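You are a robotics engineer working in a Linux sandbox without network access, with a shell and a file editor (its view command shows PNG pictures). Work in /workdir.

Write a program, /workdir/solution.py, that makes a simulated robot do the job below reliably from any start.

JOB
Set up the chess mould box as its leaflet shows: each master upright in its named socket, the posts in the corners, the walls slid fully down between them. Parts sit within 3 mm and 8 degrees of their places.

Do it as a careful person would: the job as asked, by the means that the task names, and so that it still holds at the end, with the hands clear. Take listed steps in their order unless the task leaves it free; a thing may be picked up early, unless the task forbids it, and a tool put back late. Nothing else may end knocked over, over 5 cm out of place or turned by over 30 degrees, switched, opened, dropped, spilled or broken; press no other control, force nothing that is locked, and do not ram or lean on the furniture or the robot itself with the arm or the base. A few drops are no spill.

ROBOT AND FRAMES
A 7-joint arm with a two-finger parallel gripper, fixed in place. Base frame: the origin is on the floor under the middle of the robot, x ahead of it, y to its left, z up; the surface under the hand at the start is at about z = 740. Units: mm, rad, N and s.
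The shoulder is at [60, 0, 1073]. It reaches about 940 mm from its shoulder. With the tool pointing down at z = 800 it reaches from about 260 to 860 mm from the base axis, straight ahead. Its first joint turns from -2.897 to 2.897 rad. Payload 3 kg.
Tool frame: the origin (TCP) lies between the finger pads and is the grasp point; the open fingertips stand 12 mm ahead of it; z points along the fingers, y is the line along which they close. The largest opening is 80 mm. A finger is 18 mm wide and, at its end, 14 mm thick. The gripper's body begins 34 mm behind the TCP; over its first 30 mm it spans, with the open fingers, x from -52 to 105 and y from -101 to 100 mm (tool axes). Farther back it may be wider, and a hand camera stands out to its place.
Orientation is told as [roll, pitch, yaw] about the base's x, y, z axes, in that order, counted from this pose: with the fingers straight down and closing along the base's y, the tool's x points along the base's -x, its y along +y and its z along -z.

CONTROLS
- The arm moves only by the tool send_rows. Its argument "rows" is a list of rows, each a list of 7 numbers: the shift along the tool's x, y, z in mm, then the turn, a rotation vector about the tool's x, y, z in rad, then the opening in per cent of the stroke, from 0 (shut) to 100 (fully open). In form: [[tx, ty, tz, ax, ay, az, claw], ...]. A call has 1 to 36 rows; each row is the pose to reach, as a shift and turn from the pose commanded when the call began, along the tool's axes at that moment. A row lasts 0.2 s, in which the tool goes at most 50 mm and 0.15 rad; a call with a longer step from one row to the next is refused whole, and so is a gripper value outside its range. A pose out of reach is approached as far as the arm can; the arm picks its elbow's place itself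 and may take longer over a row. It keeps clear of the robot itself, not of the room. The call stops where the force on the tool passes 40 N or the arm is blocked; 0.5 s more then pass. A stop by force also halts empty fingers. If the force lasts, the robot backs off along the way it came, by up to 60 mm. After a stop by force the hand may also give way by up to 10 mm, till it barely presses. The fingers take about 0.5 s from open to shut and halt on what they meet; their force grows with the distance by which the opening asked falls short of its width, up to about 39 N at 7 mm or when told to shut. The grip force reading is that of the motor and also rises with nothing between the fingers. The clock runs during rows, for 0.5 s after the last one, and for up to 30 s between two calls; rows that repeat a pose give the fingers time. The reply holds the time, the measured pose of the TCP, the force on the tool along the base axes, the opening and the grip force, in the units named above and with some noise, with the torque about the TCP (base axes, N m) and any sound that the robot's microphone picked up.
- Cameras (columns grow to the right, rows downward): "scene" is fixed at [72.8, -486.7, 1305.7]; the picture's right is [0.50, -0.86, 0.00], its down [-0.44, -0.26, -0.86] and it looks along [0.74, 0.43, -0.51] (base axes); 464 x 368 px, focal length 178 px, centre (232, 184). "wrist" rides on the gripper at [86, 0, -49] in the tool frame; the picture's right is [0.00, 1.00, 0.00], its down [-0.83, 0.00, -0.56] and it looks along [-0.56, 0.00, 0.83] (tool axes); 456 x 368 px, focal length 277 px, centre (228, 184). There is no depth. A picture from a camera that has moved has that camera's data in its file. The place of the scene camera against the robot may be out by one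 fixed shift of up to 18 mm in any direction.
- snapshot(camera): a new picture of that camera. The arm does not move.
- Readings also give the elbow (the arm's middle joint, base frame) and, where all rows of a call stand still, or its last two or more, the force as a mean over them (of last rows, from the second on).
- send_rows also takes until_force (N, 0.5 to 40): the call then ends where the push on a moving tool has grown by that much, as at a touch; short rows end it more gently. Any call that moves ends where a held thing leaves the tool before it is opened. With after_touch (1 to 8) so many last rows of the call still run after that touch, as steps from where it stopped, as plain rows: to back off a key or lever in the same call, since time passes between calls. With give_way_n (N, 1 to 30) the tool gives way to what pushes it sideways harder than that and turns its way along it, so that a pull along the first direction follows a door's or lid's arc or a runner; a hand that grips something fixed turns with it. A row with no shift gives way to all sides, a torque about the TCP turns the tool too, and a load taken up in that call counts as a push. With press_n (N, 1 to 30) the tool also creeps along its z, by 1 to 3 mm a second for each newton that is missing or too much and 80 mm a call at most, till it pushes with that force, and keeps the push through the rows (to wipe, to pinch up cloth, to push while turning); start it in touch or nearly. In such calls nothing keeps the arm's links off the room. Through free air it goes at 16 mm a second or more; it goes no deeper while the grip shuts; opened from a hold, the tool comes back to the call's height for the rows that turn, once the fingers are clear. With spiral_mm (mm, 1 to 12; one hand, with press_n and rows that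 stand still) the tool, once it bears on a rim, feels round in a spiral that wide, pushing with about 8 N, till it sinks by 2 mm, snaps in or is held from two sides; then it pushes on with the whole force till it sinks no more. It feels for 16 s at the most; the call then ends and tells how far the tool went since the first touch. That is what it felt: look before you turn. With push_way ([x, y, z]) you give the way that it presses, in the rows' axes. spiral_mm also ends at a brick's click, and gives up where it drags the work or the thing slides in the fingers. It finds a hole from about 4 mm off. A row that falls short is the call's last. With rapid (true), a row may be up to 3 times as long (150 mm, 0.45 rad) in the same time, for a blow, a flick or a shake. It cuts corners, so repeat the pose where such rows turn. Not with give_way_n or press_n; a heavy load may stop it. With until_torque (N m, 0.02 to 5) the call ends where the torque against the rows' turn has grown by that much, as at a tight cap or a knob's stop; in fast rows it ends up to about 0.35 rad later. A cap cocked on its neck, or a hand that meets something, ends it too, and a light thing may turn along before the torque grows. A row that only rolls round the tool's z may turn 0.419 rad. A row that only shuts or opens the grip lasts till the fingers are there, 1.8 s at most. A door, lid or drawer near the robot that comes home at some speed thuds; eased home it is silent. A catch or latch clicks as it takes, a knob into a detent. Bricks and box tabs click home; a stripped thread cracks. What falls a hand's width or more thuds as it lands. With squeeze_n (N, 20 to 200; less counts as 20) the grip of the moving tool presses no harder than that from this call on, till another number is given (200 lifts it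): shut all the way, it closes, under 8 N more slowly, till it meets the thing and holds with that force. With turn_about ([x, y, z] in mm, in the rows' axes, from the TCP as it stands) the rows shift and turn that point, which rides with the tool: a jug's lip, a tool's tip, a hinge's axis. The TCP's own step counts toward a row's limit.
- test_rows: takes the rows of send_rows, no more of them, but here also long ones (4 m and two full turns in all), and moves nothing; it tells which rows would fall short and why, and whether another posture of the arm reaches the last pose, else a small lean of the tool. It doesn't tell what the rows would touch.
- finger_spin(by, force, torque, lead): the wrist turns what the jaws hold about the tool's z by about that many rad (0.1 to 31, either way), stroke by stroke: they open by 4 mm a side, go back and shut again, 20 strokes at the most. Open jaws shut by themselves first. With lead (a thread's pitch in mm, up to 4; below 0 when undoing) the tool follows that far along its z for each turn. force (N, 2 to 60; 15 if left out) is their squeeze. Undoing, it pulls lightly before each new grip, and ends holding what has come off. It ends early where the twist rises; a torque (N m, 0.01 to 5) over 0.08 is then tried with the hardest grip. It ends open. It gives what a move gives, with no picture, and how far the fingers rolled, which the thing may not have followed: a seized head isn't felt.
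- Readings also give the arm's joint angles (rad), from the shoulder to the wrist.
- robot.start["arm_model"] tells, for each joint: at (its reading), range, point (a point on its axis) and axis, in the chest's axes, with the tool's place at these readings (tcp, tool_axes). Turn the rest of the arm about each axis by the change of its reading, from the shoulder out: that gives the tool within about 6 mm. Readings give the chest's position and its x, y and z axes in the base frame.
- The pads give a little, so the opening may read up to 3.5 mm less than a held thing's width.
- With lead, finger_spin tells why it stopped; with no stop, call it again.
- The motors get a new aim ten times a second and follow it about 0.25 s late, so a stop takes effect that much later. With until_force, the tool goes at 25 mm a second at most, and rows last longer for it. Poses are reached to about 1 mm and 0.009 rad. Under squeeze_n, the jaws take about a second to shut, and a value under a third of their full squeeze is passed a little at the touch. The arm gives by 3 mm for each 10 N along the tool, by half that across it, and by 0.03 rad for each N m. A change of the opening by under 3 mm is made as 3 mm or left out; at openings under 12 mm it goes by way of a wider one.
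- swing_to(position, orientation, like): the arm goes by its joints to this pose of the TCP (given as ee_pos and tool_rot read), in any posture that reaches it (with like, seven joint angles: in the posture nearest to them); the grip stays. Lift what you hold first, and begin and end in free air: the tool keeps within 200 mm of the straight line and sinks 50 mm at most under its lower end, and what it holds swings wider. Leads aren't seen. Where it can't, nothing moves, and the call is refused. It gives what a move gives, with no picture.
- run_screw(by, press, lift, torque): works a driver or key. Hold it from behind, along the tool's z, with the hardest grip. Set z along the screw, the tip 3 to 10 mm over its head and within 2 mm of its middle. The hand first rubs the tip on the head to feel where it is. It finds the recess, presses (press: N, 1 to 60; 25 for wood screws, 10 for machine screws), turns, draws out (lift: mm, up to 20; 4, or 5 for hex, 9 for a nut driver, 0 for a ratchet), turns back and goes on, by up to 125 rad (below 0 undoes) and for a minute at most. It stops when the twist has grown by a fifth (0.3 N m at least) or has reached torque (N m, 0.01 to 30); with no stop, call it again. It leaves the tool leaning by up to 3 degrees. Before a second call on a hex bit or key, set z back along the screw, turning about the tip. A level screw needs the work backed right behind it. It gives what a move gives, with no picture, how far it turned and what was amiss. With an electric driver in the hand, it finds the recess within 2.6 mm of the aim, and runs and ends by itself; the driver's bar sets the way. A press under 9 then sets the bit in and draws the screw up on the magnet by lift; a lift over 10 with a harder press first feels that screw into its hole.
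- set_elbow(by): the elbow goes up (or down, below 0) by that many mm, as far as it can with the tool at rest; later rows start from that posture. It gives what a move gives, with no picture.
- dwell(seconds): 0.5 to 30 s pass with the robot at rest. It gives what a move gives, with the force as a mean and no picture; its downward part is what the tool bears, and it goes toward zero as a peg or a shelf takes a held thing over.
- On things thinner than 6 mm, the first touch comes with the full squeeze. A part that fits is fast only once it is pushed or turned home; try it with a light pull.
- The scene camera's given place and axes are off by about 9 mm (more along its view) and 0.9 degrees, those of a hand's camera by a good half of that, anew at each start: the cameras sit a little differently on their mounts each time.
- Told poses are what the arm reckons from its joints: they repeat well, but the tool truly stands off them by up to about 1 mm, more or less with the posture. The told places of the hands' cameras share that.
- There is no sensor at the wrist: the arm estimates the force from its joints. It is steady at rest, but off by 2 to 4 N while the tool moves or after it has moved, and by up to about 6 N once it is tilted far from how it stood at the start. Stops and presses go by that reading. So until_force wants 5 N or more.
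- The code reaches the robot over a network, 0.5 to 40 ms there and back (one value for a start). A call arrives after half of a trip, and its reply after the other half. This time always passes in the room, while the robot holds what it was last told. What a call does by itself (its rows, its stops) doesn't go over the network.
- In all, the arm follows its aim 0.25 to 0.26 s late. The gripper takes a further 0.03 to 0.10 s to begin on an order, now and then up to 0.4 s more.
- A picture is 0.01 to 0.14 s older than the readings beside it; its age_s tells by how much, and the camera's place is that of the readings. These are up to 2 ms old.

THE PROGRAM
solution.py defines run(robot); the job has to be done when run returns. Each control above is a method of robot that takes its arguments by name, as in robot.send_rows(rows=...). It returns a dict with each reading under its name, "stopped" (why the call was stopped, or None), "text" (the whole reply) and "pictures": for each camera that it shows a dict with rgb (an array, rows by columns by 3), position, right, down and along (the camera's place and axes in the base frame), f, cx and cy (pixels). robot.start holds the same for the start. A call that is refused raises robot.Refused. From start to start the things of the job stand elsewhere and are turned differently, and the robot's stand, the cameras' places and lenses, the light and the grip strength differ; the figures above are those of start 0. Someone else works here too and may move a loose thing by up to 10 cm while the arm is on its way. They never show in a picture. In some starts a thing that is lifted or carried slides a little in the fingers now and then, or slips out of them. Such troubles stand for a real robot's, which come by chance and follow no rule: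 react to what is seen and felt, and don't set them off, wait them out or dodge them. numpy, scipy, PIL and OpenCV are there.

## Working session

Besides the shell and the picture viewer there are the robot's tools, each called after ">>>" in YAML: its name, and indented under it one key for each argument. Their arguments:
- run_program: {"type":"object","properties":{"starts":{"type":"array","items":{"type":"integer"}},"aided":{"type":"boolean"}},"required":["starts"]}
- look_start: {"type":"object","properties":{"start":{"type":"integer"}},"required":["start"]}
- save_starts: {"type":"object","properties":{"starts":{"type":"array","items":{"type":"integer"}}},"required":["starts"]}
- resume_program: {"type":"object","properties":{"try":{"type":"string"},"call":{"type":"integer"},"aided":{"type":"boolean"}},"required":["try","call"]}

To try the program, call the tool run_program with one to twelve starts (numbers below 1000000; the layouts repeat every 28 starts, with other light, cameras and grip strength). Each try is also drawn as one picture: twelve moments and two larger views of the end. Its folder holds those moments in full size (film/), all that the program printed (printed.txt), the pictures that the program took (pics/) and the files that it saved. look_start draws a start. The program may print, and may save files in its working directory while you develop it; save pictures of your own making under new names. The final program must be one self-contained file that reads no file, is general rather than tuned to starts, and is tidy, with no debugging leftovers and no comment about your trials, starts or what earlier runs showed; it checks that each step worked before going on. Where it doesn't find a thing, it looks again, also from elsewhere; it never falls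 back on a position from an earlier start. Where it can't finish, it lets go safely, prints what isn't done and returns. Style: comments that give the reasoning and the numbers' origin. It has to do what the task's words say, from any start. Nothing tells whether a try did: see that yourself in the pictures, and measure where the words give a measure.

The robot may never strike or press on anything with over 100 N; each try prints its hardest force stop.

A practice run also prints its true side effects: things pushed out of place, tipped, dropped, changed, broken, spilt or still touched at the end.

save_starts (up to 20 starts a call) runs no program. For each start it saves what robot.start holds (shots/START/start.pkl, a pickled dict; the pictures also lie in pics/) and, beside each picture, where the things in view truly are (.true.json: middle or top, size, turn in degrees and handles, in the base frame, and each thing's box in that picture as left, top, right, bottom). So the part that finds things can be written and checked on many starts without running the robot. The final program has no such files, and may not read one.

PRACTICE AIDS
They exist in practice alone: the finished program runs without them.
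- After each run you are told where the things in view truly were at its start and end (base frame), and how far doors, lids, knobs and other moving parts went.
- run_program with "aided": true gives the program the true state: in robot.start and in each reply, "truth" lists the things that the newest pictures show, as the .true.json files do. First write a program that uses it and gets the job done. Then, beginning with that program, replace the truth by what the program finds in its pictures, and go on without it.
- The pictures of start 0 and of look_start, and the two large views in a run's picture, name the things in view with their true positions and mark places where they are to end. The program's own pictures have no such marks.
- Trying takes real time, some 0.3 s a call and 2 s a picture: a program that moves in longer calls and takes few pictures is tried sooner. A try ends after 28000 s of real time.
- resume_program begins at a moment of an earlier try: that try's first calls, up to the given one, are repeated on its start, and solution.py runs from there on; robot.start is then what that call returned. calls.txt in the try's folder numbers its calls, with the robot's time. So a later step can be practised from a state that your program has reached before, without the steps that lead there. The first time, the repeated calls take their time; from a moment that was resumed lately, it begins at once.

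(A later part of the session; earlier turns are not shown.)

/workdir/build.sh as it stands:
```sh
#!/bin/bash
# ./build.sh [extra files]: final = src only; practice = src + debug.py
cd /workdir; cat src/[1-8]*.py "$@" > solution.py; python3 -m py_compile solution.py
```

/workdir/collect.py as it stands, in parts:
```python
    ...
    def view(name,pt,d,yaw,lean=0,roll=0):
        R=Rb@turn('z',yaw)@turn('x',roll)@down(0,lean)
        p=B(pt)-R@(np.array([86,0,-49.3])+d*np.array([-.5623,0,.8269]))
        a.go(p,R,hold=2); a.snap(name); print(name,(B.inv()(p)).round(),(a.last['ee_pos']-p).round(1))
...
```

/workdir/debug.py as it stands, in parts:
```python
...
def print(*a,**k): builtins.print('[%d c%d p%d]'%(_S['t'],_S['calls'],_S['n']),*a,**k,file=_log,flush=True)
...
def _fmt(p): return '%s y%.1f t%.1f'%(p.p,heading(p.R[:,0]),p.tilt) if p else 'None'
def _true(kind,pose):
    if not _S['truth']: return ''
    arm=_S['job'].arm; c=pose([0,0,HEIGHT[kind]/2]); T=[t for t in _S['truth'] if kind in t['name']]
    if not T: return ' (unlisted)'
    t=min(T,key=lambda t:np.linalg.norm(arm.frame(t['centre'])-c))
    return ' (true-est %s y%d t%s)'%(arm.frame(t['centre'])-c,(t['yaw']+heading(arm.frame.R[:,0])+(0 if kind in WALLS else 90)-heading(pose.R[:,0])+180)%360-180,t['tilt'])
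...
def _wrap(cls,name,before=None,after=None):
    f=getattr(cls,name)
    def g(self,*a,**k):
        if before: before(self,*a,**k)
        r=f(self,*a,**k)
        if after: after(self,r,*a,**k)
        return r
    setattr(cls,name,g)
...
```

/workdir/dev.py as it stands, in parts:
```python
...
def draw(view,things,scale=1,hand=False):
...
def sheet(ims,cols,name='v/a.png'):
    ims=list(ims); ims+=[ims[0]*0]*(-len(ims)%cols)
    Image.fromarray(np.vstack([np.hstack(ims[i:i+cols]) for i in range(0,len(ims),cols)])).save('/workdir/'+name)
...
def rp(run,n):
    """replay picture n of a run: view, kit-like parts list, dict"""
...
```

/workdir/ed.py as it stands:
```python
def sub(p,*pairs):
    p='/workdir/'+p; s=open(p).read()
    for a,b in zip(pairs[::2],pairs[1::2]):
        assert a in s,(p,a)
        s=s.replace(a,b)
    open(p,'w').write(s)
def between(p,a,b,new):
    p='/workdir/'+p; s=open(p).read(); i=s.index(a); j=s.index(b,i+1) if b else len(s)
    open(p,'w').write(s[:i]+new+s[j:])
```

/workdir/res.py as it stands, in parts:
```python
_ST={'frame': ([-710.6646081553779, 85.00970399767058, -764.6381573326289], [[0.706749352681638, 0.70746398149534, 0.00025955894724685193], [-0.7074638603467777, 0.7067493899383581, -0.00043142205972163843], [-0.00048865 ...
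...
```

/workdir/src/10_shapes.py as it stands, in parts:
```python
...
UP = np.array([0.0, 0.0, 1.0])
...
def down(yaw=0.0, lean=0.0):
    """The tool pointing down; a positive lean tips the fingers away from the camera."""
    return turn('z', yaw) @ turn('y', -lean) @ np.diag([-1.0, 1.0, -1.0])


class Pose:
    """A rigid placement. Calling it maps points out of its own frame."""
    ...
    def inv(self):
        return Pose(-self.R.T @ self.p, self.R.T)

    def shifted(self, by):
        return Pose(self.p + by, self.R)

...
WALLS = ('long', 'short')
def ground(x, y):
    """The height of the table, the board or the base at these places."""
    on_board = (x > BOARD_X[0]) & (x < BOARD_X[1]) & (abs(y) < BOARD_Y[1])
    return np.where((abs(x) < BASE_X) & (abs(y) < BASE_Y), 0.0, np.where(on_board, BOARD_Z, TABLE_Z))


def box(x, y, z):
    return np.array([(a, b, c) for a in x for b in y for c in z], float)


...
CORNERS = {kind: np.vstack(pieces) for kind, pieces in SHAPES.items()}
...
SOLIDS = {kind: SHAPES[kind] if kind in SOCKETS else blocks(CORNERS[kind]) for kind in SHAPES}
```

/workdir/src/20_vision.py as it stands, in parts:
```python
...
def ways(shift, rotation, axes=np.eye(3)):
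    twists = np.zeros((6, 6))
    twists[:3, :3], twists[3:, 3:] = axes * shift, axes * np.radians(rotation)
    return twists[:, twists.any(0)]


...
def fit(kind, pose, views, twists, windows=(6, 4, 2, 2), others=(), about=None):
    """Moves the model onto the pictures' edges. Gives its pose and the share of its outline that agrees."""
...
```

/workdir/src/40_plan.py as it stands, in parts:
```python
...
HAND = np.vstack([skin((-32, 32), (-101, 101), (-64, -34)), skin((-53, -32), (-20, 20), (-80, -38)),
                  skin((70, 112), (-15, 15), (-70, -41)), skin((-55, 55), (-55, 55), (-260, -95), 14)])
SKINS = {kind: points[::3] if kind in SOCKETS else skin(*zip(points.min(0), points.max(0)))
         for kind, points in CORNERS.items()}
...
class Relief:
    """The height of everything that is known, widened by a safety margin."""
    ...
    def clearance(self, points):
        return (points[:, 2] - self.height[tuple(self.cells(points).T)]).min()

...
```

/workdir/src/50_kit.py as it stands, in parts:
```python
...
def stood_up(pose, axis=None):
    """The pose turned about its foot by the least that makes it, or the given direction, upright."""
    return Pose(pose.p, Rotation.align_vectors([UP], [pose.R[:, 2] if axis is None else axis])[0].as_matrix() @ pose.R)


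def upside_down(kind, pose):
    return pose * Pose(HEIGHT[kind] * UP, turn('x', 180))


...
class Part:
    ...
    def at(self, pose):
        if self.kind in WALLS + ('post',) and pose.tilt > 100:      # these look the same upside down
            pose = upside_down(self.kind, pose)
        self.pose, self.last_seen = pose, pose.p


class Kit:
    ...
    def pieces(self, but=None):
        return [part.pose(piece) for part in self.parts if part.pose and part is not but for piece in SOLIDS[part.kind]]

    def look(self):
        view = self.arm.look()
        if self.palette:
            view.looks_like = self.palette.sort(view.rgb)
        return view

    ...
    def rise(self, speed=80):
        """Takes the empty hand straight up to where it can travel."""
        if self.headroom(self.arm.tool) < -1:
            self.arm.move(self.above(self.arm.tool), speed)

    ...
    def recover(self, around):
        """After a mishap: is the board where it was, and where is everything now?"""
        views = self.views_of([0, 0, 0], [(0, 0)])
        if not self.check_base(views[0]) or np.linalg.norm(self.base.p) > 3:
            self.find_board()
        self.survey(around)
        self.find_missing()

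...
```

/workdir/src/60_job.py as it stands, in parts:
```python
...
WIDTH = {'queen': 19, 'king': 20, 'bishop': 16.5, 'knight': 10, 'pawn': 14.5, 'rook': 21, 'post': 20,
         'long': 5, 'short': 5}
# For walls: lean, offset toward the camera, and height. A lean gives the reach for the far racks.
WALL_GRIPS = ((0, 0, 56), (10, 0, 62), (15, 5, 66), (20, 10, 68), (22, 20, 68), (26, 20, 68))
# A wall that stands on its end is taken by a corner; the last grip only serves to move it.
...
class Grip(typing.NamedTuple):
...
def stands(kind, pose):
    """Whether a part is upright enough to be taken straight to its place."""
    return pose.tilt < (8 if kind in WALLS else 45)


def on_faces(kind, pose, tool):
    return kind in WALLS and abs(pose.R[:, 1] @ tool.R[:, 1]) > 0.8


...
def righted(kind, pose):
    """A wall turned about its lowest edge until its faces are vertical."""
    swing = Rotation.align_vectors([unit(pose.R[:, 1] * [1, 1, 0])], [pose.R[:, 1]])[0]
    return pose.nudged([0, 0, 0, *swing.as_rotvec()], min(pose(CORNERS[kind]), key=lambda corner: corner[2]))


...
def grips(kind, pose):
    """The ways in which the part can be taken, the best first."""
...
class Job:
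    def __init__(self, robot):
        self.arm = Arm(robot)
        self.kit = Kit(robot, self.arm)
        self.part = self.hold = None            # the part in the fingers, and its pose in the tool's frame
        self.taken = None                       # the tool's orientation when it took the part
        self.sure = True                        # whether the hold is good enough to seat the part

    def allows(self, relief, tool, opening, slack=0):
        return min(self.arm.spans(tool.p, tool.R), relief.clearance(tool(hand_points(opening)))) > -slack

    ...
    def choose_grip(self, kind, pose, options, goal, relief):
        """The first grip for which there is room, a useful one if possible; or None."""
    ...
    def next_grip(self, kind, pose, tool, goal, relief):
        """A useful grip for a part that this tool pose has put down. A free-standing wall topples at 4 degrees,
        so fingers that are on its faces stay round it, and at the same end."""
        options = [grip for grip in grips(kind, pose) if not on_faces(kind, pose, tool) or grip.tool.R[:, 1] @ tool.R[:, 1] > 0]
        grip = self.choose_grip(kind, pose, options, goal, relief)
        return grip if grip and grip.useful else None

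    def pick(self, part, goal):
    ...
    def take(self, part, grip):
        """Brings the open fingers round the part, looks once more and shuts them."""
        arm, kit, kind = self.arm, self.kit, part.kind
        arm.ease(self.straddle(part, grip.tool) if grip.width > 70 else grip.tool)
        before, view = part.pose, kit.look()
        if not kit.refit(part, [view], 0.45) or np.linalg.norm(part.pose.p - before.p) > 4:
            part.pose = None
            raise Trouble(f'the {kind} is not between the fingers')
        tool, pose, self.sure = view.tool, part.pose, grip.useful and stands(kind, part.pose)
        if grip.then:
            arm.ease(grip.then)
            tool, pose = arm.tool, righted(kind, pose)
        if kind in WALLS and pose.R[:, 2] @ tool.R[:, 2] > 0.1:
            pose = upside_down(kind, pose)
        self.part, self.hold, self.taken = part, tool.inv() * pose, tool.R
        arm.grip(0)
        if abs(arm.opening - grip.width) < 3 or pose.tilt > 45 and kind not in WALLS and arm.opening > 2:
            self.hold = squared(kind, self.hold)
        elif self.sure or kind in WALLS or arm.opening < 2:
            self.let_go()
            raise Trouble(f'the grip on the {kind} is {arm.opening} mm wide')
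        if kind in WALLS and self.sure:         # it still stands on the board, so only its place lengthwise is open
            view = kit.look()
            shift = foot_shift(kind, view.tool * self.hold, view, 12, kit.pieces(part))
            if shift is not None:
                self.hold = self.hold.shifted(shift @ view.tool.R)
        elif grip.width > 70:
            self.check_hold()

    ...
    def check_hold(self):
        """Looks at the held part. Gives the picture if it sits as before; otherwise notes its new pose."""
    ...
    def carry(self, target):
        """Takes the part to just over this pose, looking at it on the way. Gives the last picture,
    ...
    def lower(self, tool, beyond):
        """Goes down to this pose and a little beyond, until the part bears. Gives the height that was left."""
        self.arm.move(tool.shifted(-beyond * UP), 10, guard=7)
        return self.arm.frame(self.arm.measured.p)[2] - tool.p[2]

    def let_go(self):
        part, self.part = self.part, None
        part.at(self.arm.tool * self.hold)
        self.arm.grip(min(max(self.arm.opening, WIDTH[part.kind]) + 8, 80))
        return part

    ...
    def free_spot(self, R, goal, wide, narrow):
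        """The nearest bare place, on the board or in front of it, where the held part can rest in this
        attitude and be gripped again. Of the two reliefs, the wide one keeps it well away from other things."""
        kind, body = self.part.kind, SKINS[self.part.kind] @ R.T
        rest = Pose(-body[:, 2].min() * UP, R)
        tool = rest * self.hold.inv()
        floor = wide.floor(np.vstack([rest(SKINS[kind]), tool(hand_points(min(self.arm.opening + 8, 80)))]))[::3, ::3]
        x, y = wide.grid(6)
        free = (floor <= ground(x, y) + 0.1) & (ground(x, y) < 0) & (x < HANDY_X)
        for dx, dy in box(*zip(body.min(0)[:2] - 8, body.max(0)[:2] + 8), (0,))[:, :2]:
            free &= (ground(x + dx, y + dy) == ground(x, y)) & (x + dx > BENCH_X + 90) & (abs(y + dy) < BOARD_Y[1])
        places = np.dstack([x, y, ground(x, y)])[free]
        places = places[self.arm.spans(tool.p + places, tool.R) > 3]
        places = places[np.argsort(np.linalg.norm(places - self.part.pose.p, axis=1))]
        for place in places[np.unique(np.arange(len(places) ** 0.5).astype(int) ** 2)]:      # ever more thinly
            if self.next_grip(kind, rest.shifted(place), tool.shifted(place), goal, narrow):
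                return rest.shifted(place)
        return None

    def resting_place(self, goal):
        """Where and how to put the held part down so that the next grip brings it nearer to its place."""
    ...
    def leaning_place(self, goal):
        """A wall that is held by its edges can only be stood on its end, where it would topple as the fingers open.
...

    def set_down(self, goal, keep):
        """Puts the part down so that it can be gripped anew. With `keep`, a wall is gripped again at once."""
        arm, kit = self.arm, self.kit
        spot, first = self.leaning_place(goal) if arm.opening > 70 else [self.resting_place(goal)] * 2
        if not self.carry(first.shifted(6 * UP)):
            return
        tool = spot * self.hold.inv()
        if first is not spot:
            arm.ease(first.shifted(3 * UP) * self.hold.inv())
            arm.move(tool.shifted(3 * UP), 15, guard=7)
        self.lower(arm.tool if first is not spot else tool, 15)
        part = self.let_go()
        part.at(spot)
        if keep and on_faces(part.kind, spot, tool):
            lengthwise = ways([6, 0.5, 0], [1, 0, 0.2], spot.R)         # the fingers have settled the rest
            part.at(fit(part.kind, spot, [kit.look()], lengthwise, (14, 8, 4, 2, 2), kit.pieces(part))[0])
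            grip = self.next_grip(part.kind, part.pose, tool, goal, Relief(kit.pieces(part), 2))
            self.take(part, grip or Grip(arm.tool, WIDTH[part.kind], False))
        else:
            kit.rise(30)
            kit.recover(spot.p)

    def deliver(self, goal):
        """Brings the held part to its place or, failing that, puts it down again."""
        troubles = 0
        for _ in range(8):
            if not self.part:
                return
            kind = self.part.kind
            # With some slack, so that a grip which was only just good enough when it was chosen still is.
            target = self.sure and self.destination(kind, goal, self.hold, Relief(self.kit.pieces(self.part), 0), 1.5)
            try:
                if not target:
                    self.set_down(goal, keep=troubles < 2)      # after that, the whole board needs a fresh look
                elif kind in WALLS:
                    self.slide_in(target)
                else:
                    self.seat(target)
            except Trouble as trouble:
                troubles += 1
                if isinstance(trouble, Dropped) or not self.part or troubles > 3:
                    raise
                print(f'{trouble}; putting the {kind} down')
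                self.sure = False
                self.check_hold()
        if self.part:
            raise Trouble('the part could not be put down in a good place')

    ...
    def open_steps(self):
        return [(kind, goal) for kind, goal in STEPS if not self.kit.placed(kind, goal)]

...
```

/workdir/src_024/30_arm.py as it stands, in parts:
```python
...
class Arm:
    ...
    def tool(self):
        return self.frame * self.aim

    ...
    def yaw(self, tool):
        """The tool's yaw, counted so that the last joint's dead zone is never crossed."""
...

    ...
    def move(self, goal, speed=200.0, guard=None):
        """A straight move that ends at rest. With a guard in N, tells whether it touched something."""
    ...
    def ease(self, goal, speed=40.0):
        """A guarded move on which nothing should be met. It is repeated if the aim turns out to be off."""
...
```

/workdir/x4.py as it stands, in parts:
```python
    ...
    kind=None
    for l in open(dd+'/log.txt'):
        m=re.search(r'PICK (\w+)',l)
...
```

```bash
cd /workdir; grep -H "left the tool\|hold False\|fingers are empty" runs/0{18,28,32}_start*/log.txt | sed -E 's/runs\///; s/\/log.txt//; s/ +/ /g' | cut -c1-150; sed -n '/c330 /,/c345 /p' runs/032_start111/log.txt | cut -c1-170| head -30; sed -n '/c472 /,/c484 /p' runs/032_start113/log.txt | cut -c1-170 | head -30
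```

```text
018_start13:[150 c84 p35] hold False q0.47 d[ 0.6 0.6 -0.4] at [18. 0. 0.] (true-est [ 1.3 0.7 -1.2] y2 t8)
018_start13:[224 c123 p50] hold False q0.64 d[-2.4 0. 3.1] at [21. 1. -4.] (true-est [ 1.4 0.2 -1.3] y9 t0)
018_start13:[396 c229 p88] hold False q0.55 d[-0. 0.1 0.4] at [-19. -1. -29.] (true-est [-0.7 0.4 24.6] y-63 t2)
018_start20:[321 c214 p83] hold False q0.74 d[ 0. -0. 1.] at [ 58. -80. 8.] (true-est [ 0.8 1.1 -1.7] y-90 t0)
018_start20:[499 c330 p125] hold False q0.91 d[-1. 0.2 1.1] at [ -2. -270. -25.] (true-est [-2.3 0.6 9.9] y0 t0)
018_start20:[512 c339 p128] stop: stopped in row 8: the held thing left the tool; the commanded pose is now t [1.1, 0.3, -1.3] 0.0
018_start7:[320 c212 p78] hold False q0.88 d[ 0. -0. 0.1] at [ 84. 151. -9.] (true-est [-0.2 0.2 -0.5] y-179 t0)
018_start7:[523 c348 p128] hold False q0.62 d[ 0.4 -0. 0.4] at [-160. -224. -25.] (true-est [-3. 1.1 6.7] y0 t5)
018_start7:[654 c444 p167] stop: stopped in row 9: the held thing left the tool; the commanded pose is now t [0.0, -0.1, 1.1] 0.0
028_start100:[284 c186 p72] hold False q0.58 d[-3.9 0.7 4.2] at [-23. 46. 7.] (true-est [ 1.5 -0.9 -1.8] y-73 t0)
028_start102:[372 c229 p86] hold False q0.51 d[ 0. 0.5 -0.4] at [-11. 1. -3.] (true-est [-5. 0.1 6. ] y-178 t1)
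028_start103:[147 c85 p35] hold False q0.80 d[-0.4 -1.1 2.1] at [13. -1. 2.] (true-est [ 0.4 -0.2 -0.6] y-176 t26)
028_start103:[370 c224 p89] hold False q0.63 d[ 0.1 0.3 -0.6] at [-21. 0. -48.] (true-est [-0.6 -0.9 43.7] y-172 t1)
028_start103:[818 c550 p211] hold False q0.94 d[0.3 0. 2.3] at [ 0. -215. -10.] (true-est [-0.8 -0. 1.8] y0 t0)
028_start104:[288 c182 p70] hold False q0.73 d[0.1 0.5 2.2] at [-20. -1. -27.] (true-est [ 2.1 -0.1 22.2] y-77 t1)
028_start105:[106 c53 p24] hold False q0.79 d[1.8 0.3 2.7] at [ 18. -46. -0.] (true-est [ 1.3 1.9 -0.4] y-33 t8)
028_start105:[408 c247 p96] hold False q0.39 d[-0.9 -0. 2.8] at [-22. 1. -29.] (true-est [ 0. 0.7 29. ] y152 t7)
028_start105:[455 c274 p105] hold False q0.52 d[-0.1 0. 2.3] at [-22. 46. -41.] (true-est [-0.6 0.9 36.3] y171 t0)
028_start106:[105 c52 p24] hold False q0.81 d[-6. 0. 2.4] at [ 18. -46. 0.] (true-est [ 2.2 -0.4 -0.8] y-28 t10)
028_start107:[444 c277 p103] hold False q0.74 d[-0. 3.2 0.2] at [ 66. 121. -9.] (true-est [ 1.6 0.1 -5.8] y179 t4)
028_start107:[451 c283 p105] hold False q0.84 d[-0. 0.2 1.3] at [ 45. 144. -14.] (true-est [ 1.3 -0.3 -0.7] y179 t3)
028_start108:[321 c207 p80] hold False q0.89 d[-0. -0. 0.] at [ 85. 150. -9.] (true-est [ 0.2 0.3 -0.4] y0 t0)
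028_start108:[494 c321 p123] hold False q0.47 d[ 3.8 0.6 -0.8] at [ 14. 102. 19.] (true-est [-15.6 5.7 -19.7] y179 t9)
028_start108:[537 c348 p132] hold False q0.82 d[-0. 0. -0.] at [-34. 114. -8.] (true-est [ 0.9 0.3 -1. ] y179 t0)
028_start108:[862 c579 p220] hold False q0.56 d[ 0.3 0.3 -1.4] at [-152. 26. -22.] (true-est [-11. 0.3 2.6] y0 t6)
028_start108:[919 c620 p237] hold False q0.88 d[-1.8 0.4 1. ] at [-18. 132. -17.] (true-est [-0.3 0.2 2.3] y0 t0)
028_start109:[318 c191 p73] hold False q0.81 d[-6.1 -0. 2.7] at [-21. 47. -3.] (true-est [ 2.3 -0.1 -0.8] y-109 t4)
032_start111:[512 c337 p126] hold False q0.92 d[-7.5 -0.5 -5.3] at [ -53. -257. -19.] (true-est [-2.3 0.8 3.5] y0 t0)
032_start111:[514 c338 p126] stop: stopped in row 4: the held thing left the tool; the commanded pose is now t [0.1, -0.3, -1.6] 0.0
032_start113:[721 c474 p177] hold False q0.94 d[ 0.3 -0.1 2.2] at [ 3. -160. -10.] (true-est [-0.6 -0.8 -0.4] y0 t0)
032_start113:[731 c481 p180] stop: stopped in row 6: the held thing left the tool; the commanded pose is now t [-0.6, 1.0, 0.8] 0.0
032_start116:[194 c126 p49] hold False q0.68 d[ 0.2 0. -2.4] at [-108. 255. -19.] (true-est [-0. 2.9 2.1] y0 t0)
032_start116:[313 c206 p78] hold False q0.69 d[-0.1 0.3 2.2] at [ 78. 128. -12.] (true-est [ 0.8 -0.8 -5. ] y-90 t0)
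032_start116:[316 c208 p79] hold False q0.81 d[-0. -0. -1.2] at [ 78. 127. -2.] (true-est [ 0.7 -1. -0.4] y-90 t0)
032_start116:[677 c447 p171] hold False q0.87 d[-0. -0.3 -1. ] at [ -96. -107. -16.] (true-est [-0.7 -4.5 -1.4] y0 t0)
032_start117:[210 c134 p54] hold False q0.49 d[-1. -0. -0.8] at [-95. 30. -19.] (true-est [0.8 2.8 4.3] y0 t0)
032_start117:[747 c488 p185] hold False q0.98 d[-1.1 -0. -0.4] at [ 1. -118. -4.] (true-est [-1.4 -1.6 -2.6] y0 t0)
[719 c472 p176]    gripped 4.8 yaw -0 tilt 0 q0.84 d[ 1.1 -0.1  0. ]  (true-est [-1.2 -0.3  0.1] y0 t0)
[721 c474 p177] the short has moved in the fingers
[721 c474 p177]    hold False q0.94 d[ 0.3 -0.1  2.2] at [   3. -160.  -10.]  (true-est [-0.6 -0.8 -0.4] y0 t0)
[721 c474 p177] SETDOWN [   2.7 -160.3   -9.5] y-0.1 t0.9
[721 c474 p177]    spot [ -84. -184.  -16.] y59.8 t0.0 tool yaw 60 tilt 1
[724 c476 p178]    hold True q0.94 d[ 0.3 -0.1  2.2] at [   2. -160.    2.]  (true-est [-0.9 -0.4 -0.2] y0 t0)
[726 c478 p179]    hold True q0.94 d[ 0.3 -0.1  2.2] at [ -35. -170.    3.]  (true-est [-0.8 -1.1 -0.4] y0 t0)
[729 c480 p180]    hold True q0.94 d[ 0.3 -0.1  2.2] at [ -74. -180.    2.]  (true-est [-0.7 -0.3  0.5] y0 t0)
[731 c481 p180]       stop: stopped in row 6: the held thing left the tool; the commanded pose is now t [-0.6, 1.0, 0.8] 0.0
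[731 c481 p180] the part slipped out of the fingers; looking again
[736 c485 p181]    base q0.78 d[-0.1  0.   0. ] [0.6 0.6 0. ] y-0.0 t0.0
[736 c485 p181] SURVEY [ -78. -179.   74.]
[746 c491 p184]    seek short [ -78.9 -196.6  -13.5] y-173.5 t90.0  (true-est [-1.5 -0.3 -0.4] y179 t90)
[746 c491 p184] PICK short [ -78.9 -196.6  -13.5] y-173.5 t90.0
[759 c497 p186]       WRIST [0.545, 0.606, -0.038, 2.182, 0.478, 0.079, -0.843]
[760 c498 p186]       WRIST [0.529, 0.63, -0.021, 2.171, 0.482, 0.063, -0.85]
[761 c499 p186]       WRIST [0.522, 0.63, -0.017, 2.168, 0.478, 0.07, -0.852]
[761 c499 p186]       stop: stopped in row 2: the force on the tool changed by as much as was asked; th [-0.2, 1.1, 0.4] 79.8
[762 c500 p186]       WRIST [0.524, 0.63, -0.019, 2.168, 0.478, 0.068, -0.852]
[762 c500 p186] something was in the way; looking again
[767 c503 p187]    base q0.81 d[ 0.2 -0.2  0. ] [0.8 0.3 0. ] y0.0 t0.0
[767 c503 p187] SURVEY [-108. -156.    3.]
[777 c509 p190] PICK short [ -79.4 -196.7  -11.5] y-173.8 t91.3
[793 c521 p194]    hold True q0.96 d[0.7 0.2 0.2] at [ -76. -199.  -14.]  (true-est [-2.5 -0.4  0.2] y-179 t90)
[793 c521 p194]    gripped 77.0 yaw 7 tilt 1 q0.96 d[0.7 0.2 0.2]  (true-est [-2.5 -0.4  0.2] y-179 t90)
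[793 c521 p194] SETDOWN [ -75.6 -199.2  -14.1] y-172.2 t90.0
[793 c521 p194]    lean [-17.  107.8  33. ] y-90.0 t90.0 tool yaw 90 tilt 73
[800 c523 p195]    hold True q0.97 d[0.1 0.1 0. ] at [ -76. -199.    3.]  (true-est [-2.  -0.9  0.5] y-179 t90)
[802 c525 p196]    hold True q0.96 d[ 0.  -0.  -0.1] at [-113. -195.    3.]  (true-est [-1.9 -0.5  0.9] y-179 t90)
[806 c528 p197]    hold True q0.97 d[-0.  -0.1  0.1] at [-122. -147.    8.]  (true-est [-2.3 -0.8  1.3] y-179 t90)
```

```bash
cd /workdir && cat > e.py <<'E'
from dev import *
ims=[]
for run,ns in (('032_start111',(124,125,126,127,128,129)),('032_start113',(176,177,180))):
  for n in ns:
    v,parts,d=rp(run,n); F=Pose(*d['frame'])
    T=[t for t in d['truth'] if 'wall' in t['name']]
    print(n,'tool',v.tool.p,'op',d['opening'],[(t['name'][:5],F(t['centre']).round().tolist(),t['tilt']) for t in T])
    th=[] if d['held'] is None else [(parts[d['held']][0],v.tool*Pose(*d['hold']))]
    ims+=[draw(v,th)]
sheet(ims,3)
E
python3 e.py
```

```text
124 tool [ -28.52 -270.62   39.64] op 4.7 [('long ', [-0.0, -325.0, 23.0], 0), ('long ', [-0.0, -270.0, 23.0], 0), ('short', [-0.0, -215.0, 23.0], 0), ('short', [-1.0, -160.0, 23.0], 0)]
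125 tool [ -28.81 -270.5    58.01] op 4.7 [('long ', [-0.0, -325.0, 23.0], 0), ('long ', [-0.0, -270.0, 41.0], 0), ('short', [-0.0, -215.0, 23.0], 0), ('short', [-1.0, -160.0, 23.0], 0)]
126 tool [ -81.48 -256.57   58.09] op 4.3 [('long ', [-0.0, -325.0, 23.0], 0), ('long ', [-55.0, -257.0, 23.0], 0), ('short', [-0.0, -215.0, 23.0], 0), ('short', [-1.0, -160.0, 23.0], 0)]
127 tool [-93.71  -0.4  215.34] op 12.9 [('long ', [-0.0, -325.0, 23.0], 0), ('long ', [-61.0, -234.0, 17.0], 33), ('short', [0.0, -211.0, 23.0], 6), ('short', [-1.0, -160.0, 23.0], 0)]
128 tool [-176.21 -256.06  225.53] op 12.9 [('long ', [-0.0, -325.0, 23.0], 0), ('long ', [-61.0, -234.0, 17.0], 33), ('short', [0.0, -211.0, 23.0], 6), ('short', [-1.0, -160.0, 23.0], 0)]
129 tool [-113.37 -345.    224.86] op 12.9 [('long ', [-0.0, -325.0, 23.0], 0), ('long ', [-61.0, -234.0, 17.0], 33), ('short', [0.0, -211.0, 23.0], 6), ('short', [-1.0, -160.0, 23.0], 0)]
176 tool [  -3.88 -160.24   40.34] op 4.8 [('long ', [-56.0, 1.0, 39.0], 0), ('long ', [57.0, 0.0, 39.0], 0), ('short', [-1.0, -216.0, 23.0], 0), ('short', [-1.0, -160.0, 23.0], 0)]
177 tool [  -3.08 -160.32   58.36] op 4.8 [('long ', [-56.0, 1.0, 39.0], 0), ('long ', [57.0, 0.0, 39.0], 0), ('short', [-1.0, -216.0, 23.0], 0), ('short', [1.0, -161.0, 29.0], 0)]
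180 tool [ -80.11 -179.86   69.45] op 4.8 [('long ', [-56.0, 1.0, 39.0], 0), ('long ', [57.0, 0.0, 39.0], 0), ('short', [-1.0, -216.0, 23.0], 0), ('short', [-76.0, -180.0, 41.0], 0)]
```

View /workdir/v/a.png

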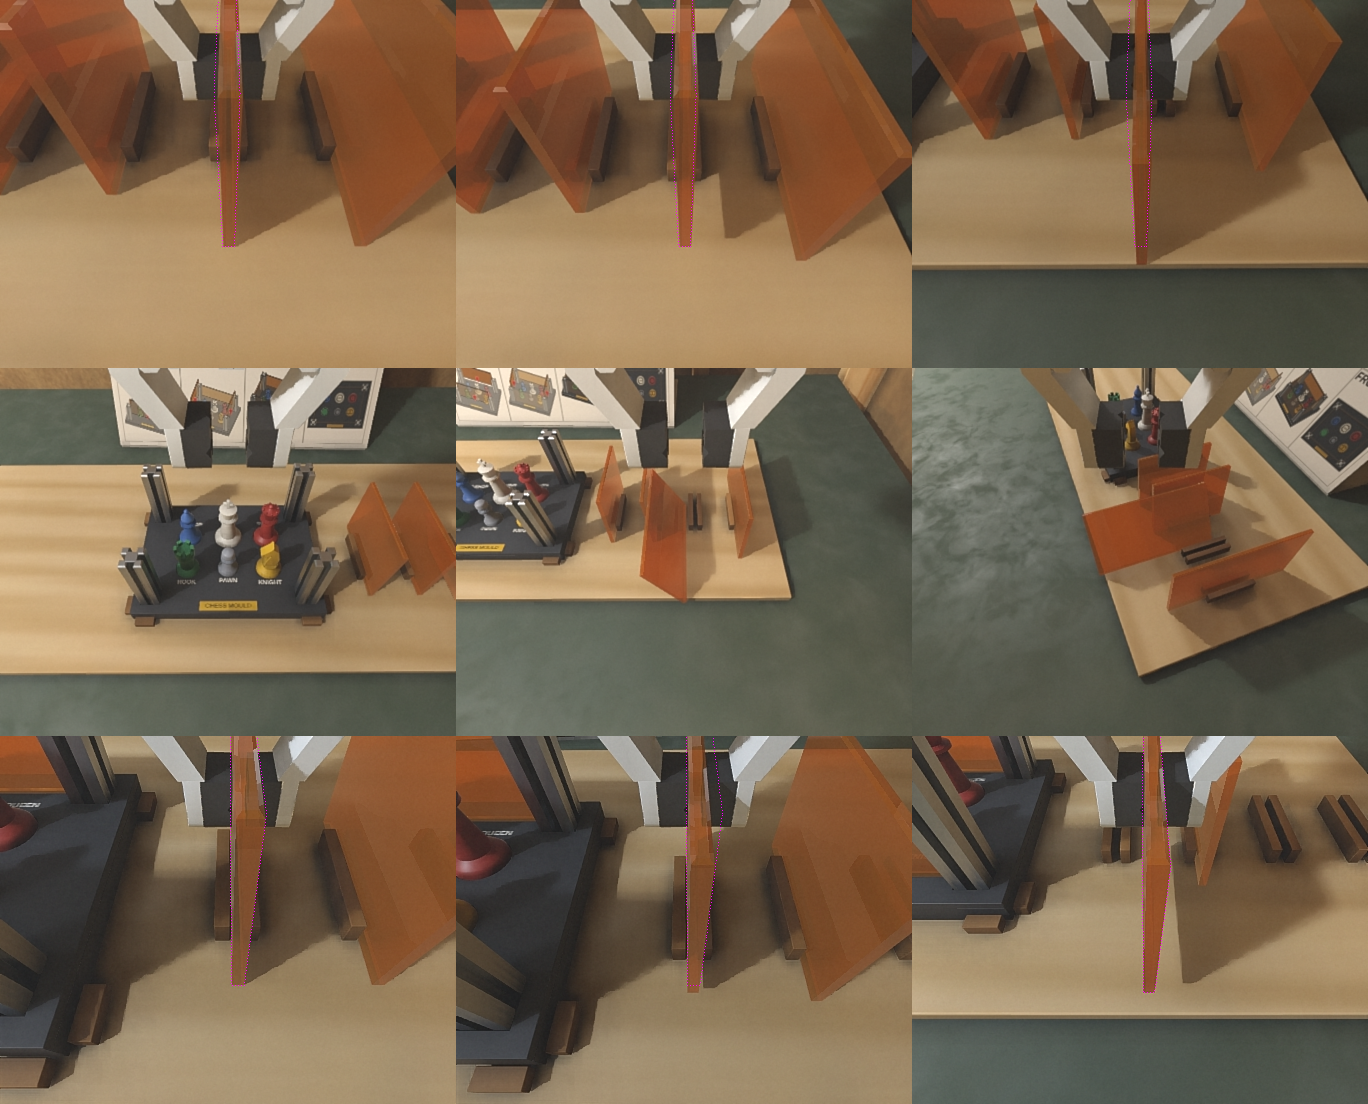

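```bash
cd /workdir; cat > e.py <<'E'
from dev import *
ims=[]
for run,ns in (('032_start113',(227,228,229,260,261,262)),):
  for n in ns:
    v,parts,d=rp(run,n); F=Pose(*d['frame'])
    T=[t for t in d['truth'] if 'short' in t['name']]
    k,p=parts[12] if parts[12][1].p[1]>0 else parts[13]
    if d['held'] is not None: p=v.tool*Pose(*d['hold'])
    print(n,'tool',v.tool.p,'%.0f'%(180-v.tool.tilt),'op',d['opening'],'est',p([0,0,39]),'%.1f'%p.tilt,[(F(t['centre']).round().tolist(),t['tilt']) for t in T if F(t['centre'])[1]>0])
    ims+=[draw(v,[(k,p)])]
sheet(ims,3)
E
python3 e.py
```

```text
227 tool [ -2.36 155.43  67.5 ] 26 op 4.8 est [-24.35 163.46  40.86] 0.1 [([-25.0, 163.0, 38.0], 0)]
228 tool [ -1.79 156.2   52.16] 26 op 12.8 est [-24. 164.  23.] 0.0 [([-25.0, 162.0, 23.0], 3)]
229 tool [-22.48 163.88  45.75] 10 op 12.8 est [-26.73 163.48  23.  ] 3.1 [([-24.0, 166.0, 23.0], 3)]
260 tool [-171.98   93.38   79.56] 42 op 4.8 est [-167.84  116.44   49.37] 0.2 [([-168.0, 116.0, 48.0], 0)]
261 tool [-171.68   93.07   45.43] 42 op 12.8 est [-168.  116.   14.] 0.0 [([-166.0, 116.0, 14.0], 3)]
262 tool [-166.8   115.7    31.06] 0 op 12.8 est [-164.94  118.78   14.  ] 2.9 [([-165.0, 116.0, 14.0], 4)]
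```

View /workdir/v/a.png

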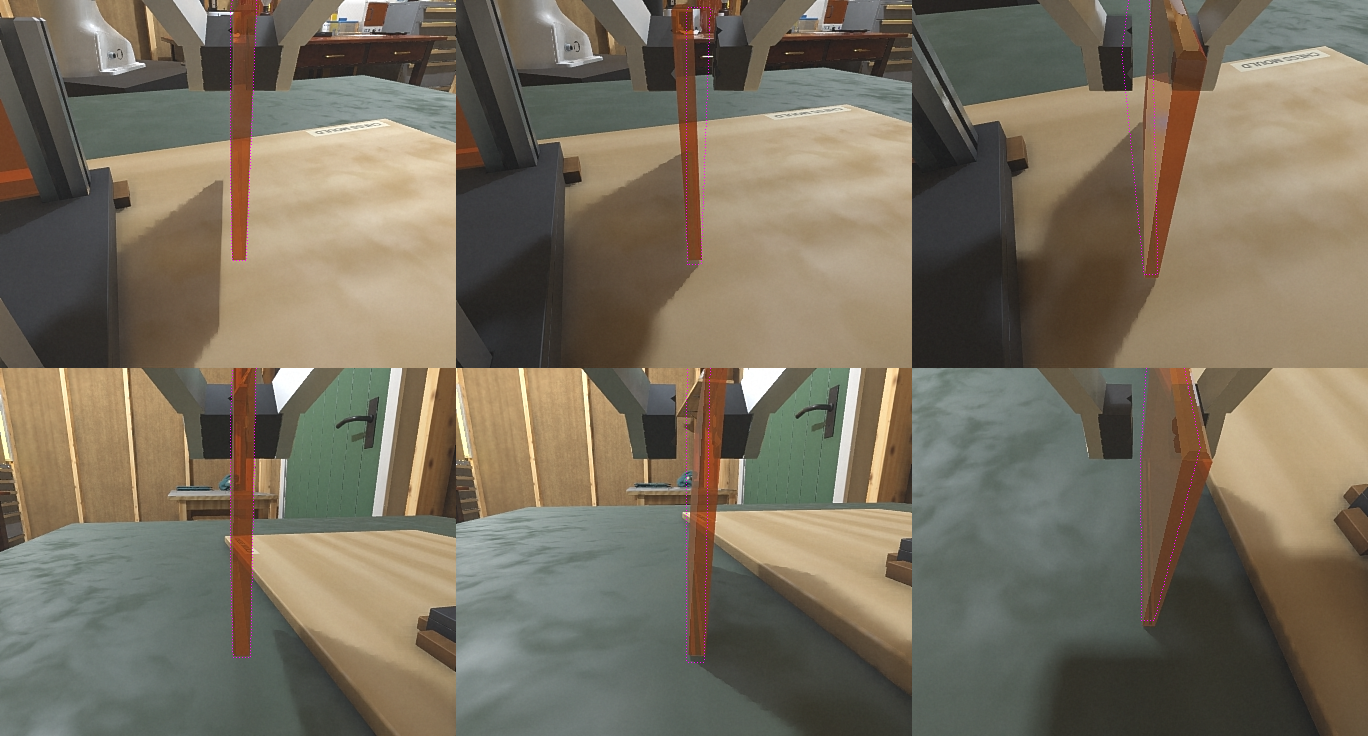

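```bash
cd /workdir && grep -h -A1 "PICK long\|PICK short" runs/0{28,32}_start*/log.txt | grep gripped | awk '{print $5,"tilt",$9}' | sed 's/^4.[0-9]/4/' | sort | uniq -c; cat > e.py <<'E'
from dev import *
for kind in WALLS:
  half=CORNERS[kind][:,0].max()
  own=Relief([x+[0,0,0] for x in SOLIDS[kind]],2)
  posts=Relief([box((s*(half-4.5),s*(half+15.5)),(-10,10),(0,76)) for s in (1,-1)],2)
  nb=Relief([box((-76.5,76.5),(y-2.5,y+2.5),(0,78)) for y in (55,-55)],2)
  for lean,off in ((0,0),(10,0),(15,5),(20,10),(22,20),(26,20),(42,20)):
    t=Pose([47-off-half,0,0],down(0,lean)); P=t(HAND)
    print(kind,lean,off,[round(-r.clearance(P)) for r in (own,posts,nb)])
E
python3 e.py; cat t2.py | head -40
```

```text
     60 4 tilt 0
      9 4 tilt 10
      1 4 tilt 15
      2 4 tilt 22
      5 5.0 tilt 0
long 0 0 [44, -19, 44]
long 10 0 [50, 36, 50]
long 15 5 [53, 51, 53]
long 20 10 [55, 55, 55]
long 22 20 [52, 56, 52]
long 26 20 [54, 59, 54]
long 42 20 [59, 68, 59]
short 0 0 [44, 38, 44]
short 10 0 [50, 36, 50]
short 15 5 [53, 51, 53]
short 20 10 [55, 55, 57]
short 22 20 [52, 56, 58]
short 26 20 [54, 59, 61]
short 42 20 [59, 68, 74]
from dev import *
# offline feasibility of all grips and routes in all layouts
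class R: start=dict(ee_pos=[400,0,1000],tool_rot=[0,0,0],opening=80)
for s in map(int,sys.argv[1:]) if sys.argv[1:] else range(28):
    B,things=true_frame(s); job=Job(R); job.arm.frame=B.inv(); kit=job.kit
    for k,p in things:
        p=p if k in WALLS else spun(p,90)
        next(q for q in kit.parts if q.kind==k and not q.pose).at(p)
    miss=[q.kind for q in kit.parts if not q.pose]
    out=[]
    for k,goal in STEPS:
        loose=sorted([q for q in kit.parts if q.kind==k and q.pose and not any(q is kit.placed(*st) for st in STEPS)],key=lambda q:np.linalg.norm(q.pose.p))
        if not loose: continue
        part=loose[0]; g=job.grip_for(part,goal)
        o='%s:%s'%(k[:2],'NONE' if not g else '%.0f/%.0f%s'%(job.arm.yaw(g[0]),180-g[0].tilt,'' if g[2] else '!!'))
        if g and g[2] and k in WALLS:
            hold=g[0].inv()*part.pose; t=job.destination(k,goal,hold,Relief(kit.pieces(part),2))
            t=t.shifted(36*unit(t.p*[1,1,0])+3*UP)
            try:
                r=Relief(kit.pieces(part),6).route(job.arm,np.vstack([hand_points(5),hold(SKINS[k])]),g[0],t*hold.inv())
                o+='>%.0f z%.0f L%.0f'%(job.arm.yaw(r[-1]),max((p*hold).p[2] for p in r),sum(np.linalg.norm(a.p-b.p) for a,b in zip(r,r[1:])))
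            except Trouble: o+=' NOWAY'
        if k in WALLS or not o.endswith('0/0'): out.append(o)
        part.at(goal)
    print(s,'%.0f %.0f'%(heading(B.R[:,0]),np.hypot(*B.p[:2])),' '.join(o for o in out if o[:2] in('lo','sh') or not o.endswith('/0')),miss or '',flush=True)
```

```bash
cd /workdir && cp -r src src_032 && python3 - <<'E'
from ed import *
f='src/60_job.py'
sub(f,"""# For walls: lean, offset toward the camera, and height. A lean gives the reach for the far racks.
WALL_GRIPS = ((0, 0, 56), (10, 0, 62), (15, 5, 66), (20, 10, 68), (22, 20, 68), (26, 20, 68))""",
"""# For walls: lean, offset toward the camera, and height. A lean gives the reach for the far racks. Each grip
# is as deep as it can be with the hand's body 6 mm over the walls and the posts.
WALL_GRIPS = ((0, 0, 50), (10, 0, 56), (15, 5, 59), (20, 10, 62), (22, 20, 62), (26, 20, 65))""",
"""        self.taken = None                       # the tool's orientation when it took the part
""","""        self.taken = None                       # the grip in which the part was taken
        self.depth = None                       # how high over the part's foot the TCP was then
""",
"""        \"\"\"A useful grip for a part that this tool pose has put down. A free-standing wall topples at 4 degrees,
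        so fingers that are on its faces stay round it, and at the same end.\"\"\"
        options = [grip for grip in grips(kind, pose) if not on_faces(kind, pose, tool) or grip.tool.R[:, 1] @ tool.R[:, 1] > 0]
        grip = self.choose_grip(kind, pose, options, goal, relief)
        return grip if grip and grip.useful else None
""","""        \"\"\"The grip for a part that this tool pose has put down. A free-standing wall topples at 4 degrees,
        so fingers that are on its faces stay round it, and at the same end.\"\"\"
        options = [grip for grip in grips(kind, pose)
                   if not on_faces(kind, pose, tool) or grip.tool.R[:, 1] @ tool.R[:, 1] > 0]
        return self.choose_grip(kind, pose, options, goal, relief) or Grip(tool, WIDTH[kind], False)
""",
"""            if self.next_grip(kind, rest.shifted(place), tool.shifted(place), goal, narrow):""",
"""            if self.next_grip(kind, rest.shifted(place), tool.shifted(place), goal, narrow).useful:""",
"""        tool, pose, self.sure = view.tool, part.pose, grip.useful and stands(kind, part.pose)
        if grip.then:
            arm.ease(grip.then)
            tool, pose = arm.tool, righted(kind, pose)
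        if kind in WALLS and pose.R[:, 2] @ tool.R[:, 2] > 0.1:
            pose = upside_down(kind, pose)
        self.part, self.hold, self.taken = part, tool.inv() * pose, tool.R
        arm.grip(0)
""","""        if grip.then:
            arm.ease(grip.then)
            part.at(righted(kind, part.pose))
        self.shut(part, grip, arm.tool if grip.then else view.tool)

    def shut(self, part, grip, tool):
        \"\"\"Shuts the fingers on the part, and works out how it sits in them.\"\"\"
        arm, kit, kind, pose = self.arm, self.kit, part.kind, part.pose
        self.sure = grip.useful and stands(kind, pose) and not grip.then
        if kind in WALLS and pose.R[:, 2] @ tool.R[:, 2] > 0.1:
            pose = upside_down(kind, pose)
        self.part, self.hold, self.taken = part, tool.inv() * pose, tool.R
        self.depth = self.hold.inv().p[2]
        arm.grip(0)
""",
"""        self.taken = None                       # the grip in which the part was taken
        self.depth = None                       # how high over the part's foot the TCP was then
""","""        self.taken = None                       # the tool's orientation when it took the part
        self.depth = None                       # how high over the part's foot the TCP was then
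""")
between(f,"    def set_down(self, goal, keep):","    def deliver(self, goal):",'''    def regrip(self, spot, goal, level=True):
        """Grips a wall anew that stands at this spot. It stays between the fingers, and only rocks from one to the other."""
        arm, kit = self.arm, self.kit
        part = self.let_go()
        lengthwise = ways([6, 0.5, 0], [1, 0, 0.2], spot.R)         # the fingers have settled the rest
        part.at(fit(part.kind, spot, [kit.look()], lengthwise, (14, 8, 4, 2, 2), kit.pieces(part))[0])
        grip = self.next_grip(part.kind, part.pose, arm.tool, goal, Relief(kit.pieces(part), 2))
        touched = arm.move(grip.tool, 40, guard=9)
        self.shut(part, grip._replace(useful=grip.useful and level and not touched), kit.look().tool)

    def catch(self, goal):
        """A wall that has slid down in the fingers hangs by too little to be carried on. If nothing tall is under
        it, it is put straight down and gripped anew. Tells whether it was."""
        arm, kind, pose = self.arm, self.part.kind, self.arm.tool * self.hold
        if not on_faces(kind, pose, arm.tool) or pose.tilt > 15 or self.hold.inv().p[2] < self.depth + 5:
            return False
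        relief, body = Relief(self.kit.pieces(self.part), 2), pose(SKINS[kind])
        floors = ground(*pose([(-25, 0, 0), (25, 0, 0)]).T[:2])
        tool = arm.tool.shifted((floors.max() - body[:, 2].min()) * UP)
        if relief.clearance(body * [1, 1, 0]) < 0 or not self.allows(relief, tool, 13):
            return False
        left = self.lower(tool, 8)              # a rack or a cleat stops it 12 mm short
        spot = stood_up(Pose([*pose.p[:2], floors.max() + left * (left > 6)], pose.R))
        self.regrip(spot, goal, level=left < 6 and floors[0] == floors[1])
        return True

    def set_down(self, goal, keep):
        """Puts the part down so that it can be gripped anew. With `keep`, a wall is gripped again at once."""
        arm, kit = self.arm, self.kit
        if keep and self.catch(goal):
            return
        spot, first = self.leaning_place(goal) if arm.opening > 70 else [self.resting_place(goal)] * 2
        if not self.carry(first.shifted(6 * UP)):
            return
        tool = spot * self.hold.inv()
        if first is not spot:
            arm.ease(first.shifted(3 * UP) * self.hold.inv())
            arm.move(tool.shifted(3 * UP), 15, guard=7)
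        self.lower(arm.tool if first is not spot else tool, 15)
        if keep and on_faces(self.part.kind, spot, tool):
            self.regrip(spot, goal)
        else:
            self.let_go().at(spot)
            kit.rise(30)
            kit.recover(spot.p)

''')
E
cat ed.py; sed -n '/def take/,/def strokes/p' src/60_job.py
```

```text
def sub(p,*pairs):
    p='/workdir/'+p; s=open(p).read()
    for a,b in zip(pairs[::2],pairs[1::2]):
        assert a in s,(p,a)
        s=s.replace(a,b)
    open(p,'w').write(s)
def between(p,a,b,new):
    p='/workdir/'+p; s=open(p).read(); i=s.index(a); j=s.index(b,i+1) if b else len(s)
    open(p,'w').write(s[:i]+new+s[j:])
    def take(self, part, grip):
        """Brings the open fingers round the part, looks once more and shuts them."""
        arm, kit, kind = self.arm, self.kit, part.kind
        arm.ease(self.straddle(part, grip.tool) if grip.width > 70 else grip.tool)
        before, view = part.pose, kit.look()
        if not kit.refit(part, [view], 0.45) or np.linalg.norm(part.pose.p - before.p) > 4:
            part.pose = None
            raise Trouble(f'the {kind} is not between the fingers')
        if grip.then:
            arm.ease(grip.then)
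            part.at(righted(kind, part.pose))
        self.shut(part, grip, arm.tool if grip.then else view.tool)

    def shut(self, part, grip, tool):
        """Shuts the fingers on the part, and works out how it sits in them."""
        arm, kit, kind, pose = self.arm, self.kit, part.kind, part.pose
        self.sure = grip.useful and stands(kind, pose) and not grip.then
        if kind in WALLS and pose.R[:, 2] @ tool.R[:, 2] > 0.1:
            pose = upside_down(kind, pose)
        self.part, self.hold, self.taken = part, tool.inv() * pose, tool.R
        self.depth = self.hold.inv().p[2]
        arm.grip(0)
        if abs(arm.opening - grip.width) < 3 or pose.tilt > 45 and kind not in WALLS and arm.opening > 2:
            self.hold = squared(kind, self.hold)
        elif self.sure or kind in WALLS or arm.opening < 2:
            self.let_go()
            raise Trouble(f'the grip on the {kind} is {arm.opening} mm wide')
        if kind in WALLS and self.sure:         # it still stands on the board, so only its place lengthwise is open
            view = kit.look()
            shift = foot_shift(kind, view.tool * self.hold, view, 12, kit.pieces(part))
            if shift is not None:
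                self.hold = self.hold.shifted(shift @ view.tool.R)
        elif grip.width > 70:
            self.check_hold()

    def strokes(self, part, relief):
```

```bash
cd /workdir && cat > held.py <<'E'

def _scenario(job):
    job.arm.claw=0; job.part=job.kit.parts[_ST['held']]; job.hold=Pose(*_ST['hold']); job.taken=job.arm.tool.R; job.depth=job.hold.inv().p[2]; job.sure=_SURE
    kind,goal=job.open_steps()[0]
    job.check_hold(); job.deliver(goal)
_SURE=True
E
cat >> debug.py <<'E'
_wrap(Job,'catch',None,lambda s,r,g:print('   catch',r))
_wrap(Job,'regrip',lambda s,p,g,level=True:print('REGRIP',_fmt(p),level),lambda s,r,p,g,level=True:print('   regripped',s.sure,s.arm.opening,'yaw %.0f tilt %.0f'%(s.arm.yaw(s.arm.tool),180-s.arm.tool.tilt),_true(s.part.kind,s.arm.tool*s.hold)))
E
python3 mkres.py 032_start111 126; ./build.sh debug.py res.py held.py; (python3 t2.py > t2.txt 2>&1 &)
```

```text
calls 337 held 10 opening 4.3
```

>>> resume_program:
  try: "032_start111"
  call: 337
  aided: true

```text
start 111: the program ran to its end; ended at 821 s after 233 calls; force stops 0; side effects: none; picture: runs/034_start111/film.png
truly, at the start (base frame, mm): blue bishop master middle [490.0, 531.0, 775.0], turned -134.0 degrees; white king master middle [428.0, 576.0, 782.0], turned -45.0 degrees; red queen master middle [520.0, 484.0, 779.0], turned -45.0 degrees; green rook master middle [421.0, 477.0, 771.0], turned -45.0 degrees; grey pawn master middle [467.0, 431.0, 768.0], turned -45.0 degrees; yellow knight master middle [375.0, 523.0, 774.0], turned -45.0 degrees; slotted corner post middle [587.0, 537.0, 793.0], turned -45.0 degrees; slotted corner post middle [548.0, 576.0, 793.0], turned -45.0 degrees; slotted corner post middle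 [509.0, 615.0, 793.0], turned -45.0 degrees; slotted corner post middle [470.0, 654.0, 793.0], turned -45.0 degrees; long mould wall middle [863.0, 141.0, 788.0], turned 45.0 degrees; long mould wall middle [824.0, 180.0, 788.0], turned 45.0 degrees; short mould wall middle [785.0, 219.0, 788.0], turned 45.0 degrees; short mould wall middle [746.0, 258.0, 788.0], turned 45.0 degrees; mould base middle [633.0, 371.0, 757.0], turned -45.0 degrees; chess mould parts board middle [651.0, 389.0, 750.0], turned -45.0 degrees
truly, at the end (base frame, mm): blue bishop master middle [616.0, 419.0, 786.0], turned -135.0 degrees; white king master middle [649.0, 387.0, 793.0], turned -46.0 degrees; red queen master middle [682.0, 354.0, 790.0], turned -43.0 degrees; green rook master middle [585.0, 388.0, 782.0], turned -41.0 degrees; grey pawn master middle [617.0, 356.0, 779.0], turned -47.0 degrees; yellow knight master middle [650.0, 323.0, 785.0], turned -44.0 degrees; slotted corner post middle [730.0, 352.0, 797.0], turned -135.0 degrees; slotted corner post middle [614.0, 468.0, 797.0], turned 45.0 degrees; slotted corner post middle [651.0, 273.0, 797.0], turned -135.0 degrees; slotted corner post middle [535.0, 389.0, 797.0], turned -45.0 degrees; long mould wall middle [592.0, 332.0, 804.0], turned -45.0 degrees; long mould wall middle [672.0, 411.0, 804.0], turned -45.0 degrees; short mould wall middle [574.0, 428.0, 804.0], turned 45.0 degrees; short mould wall middle [690.0, 312.0, 804.0], turned 45.0 degrees; mould base middle [633.0, 371.0, 757.0], turned -45.0 degrees; chess mould parts board middle [651.0, 389.0, 750.0], turned -45.0 degrees
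```

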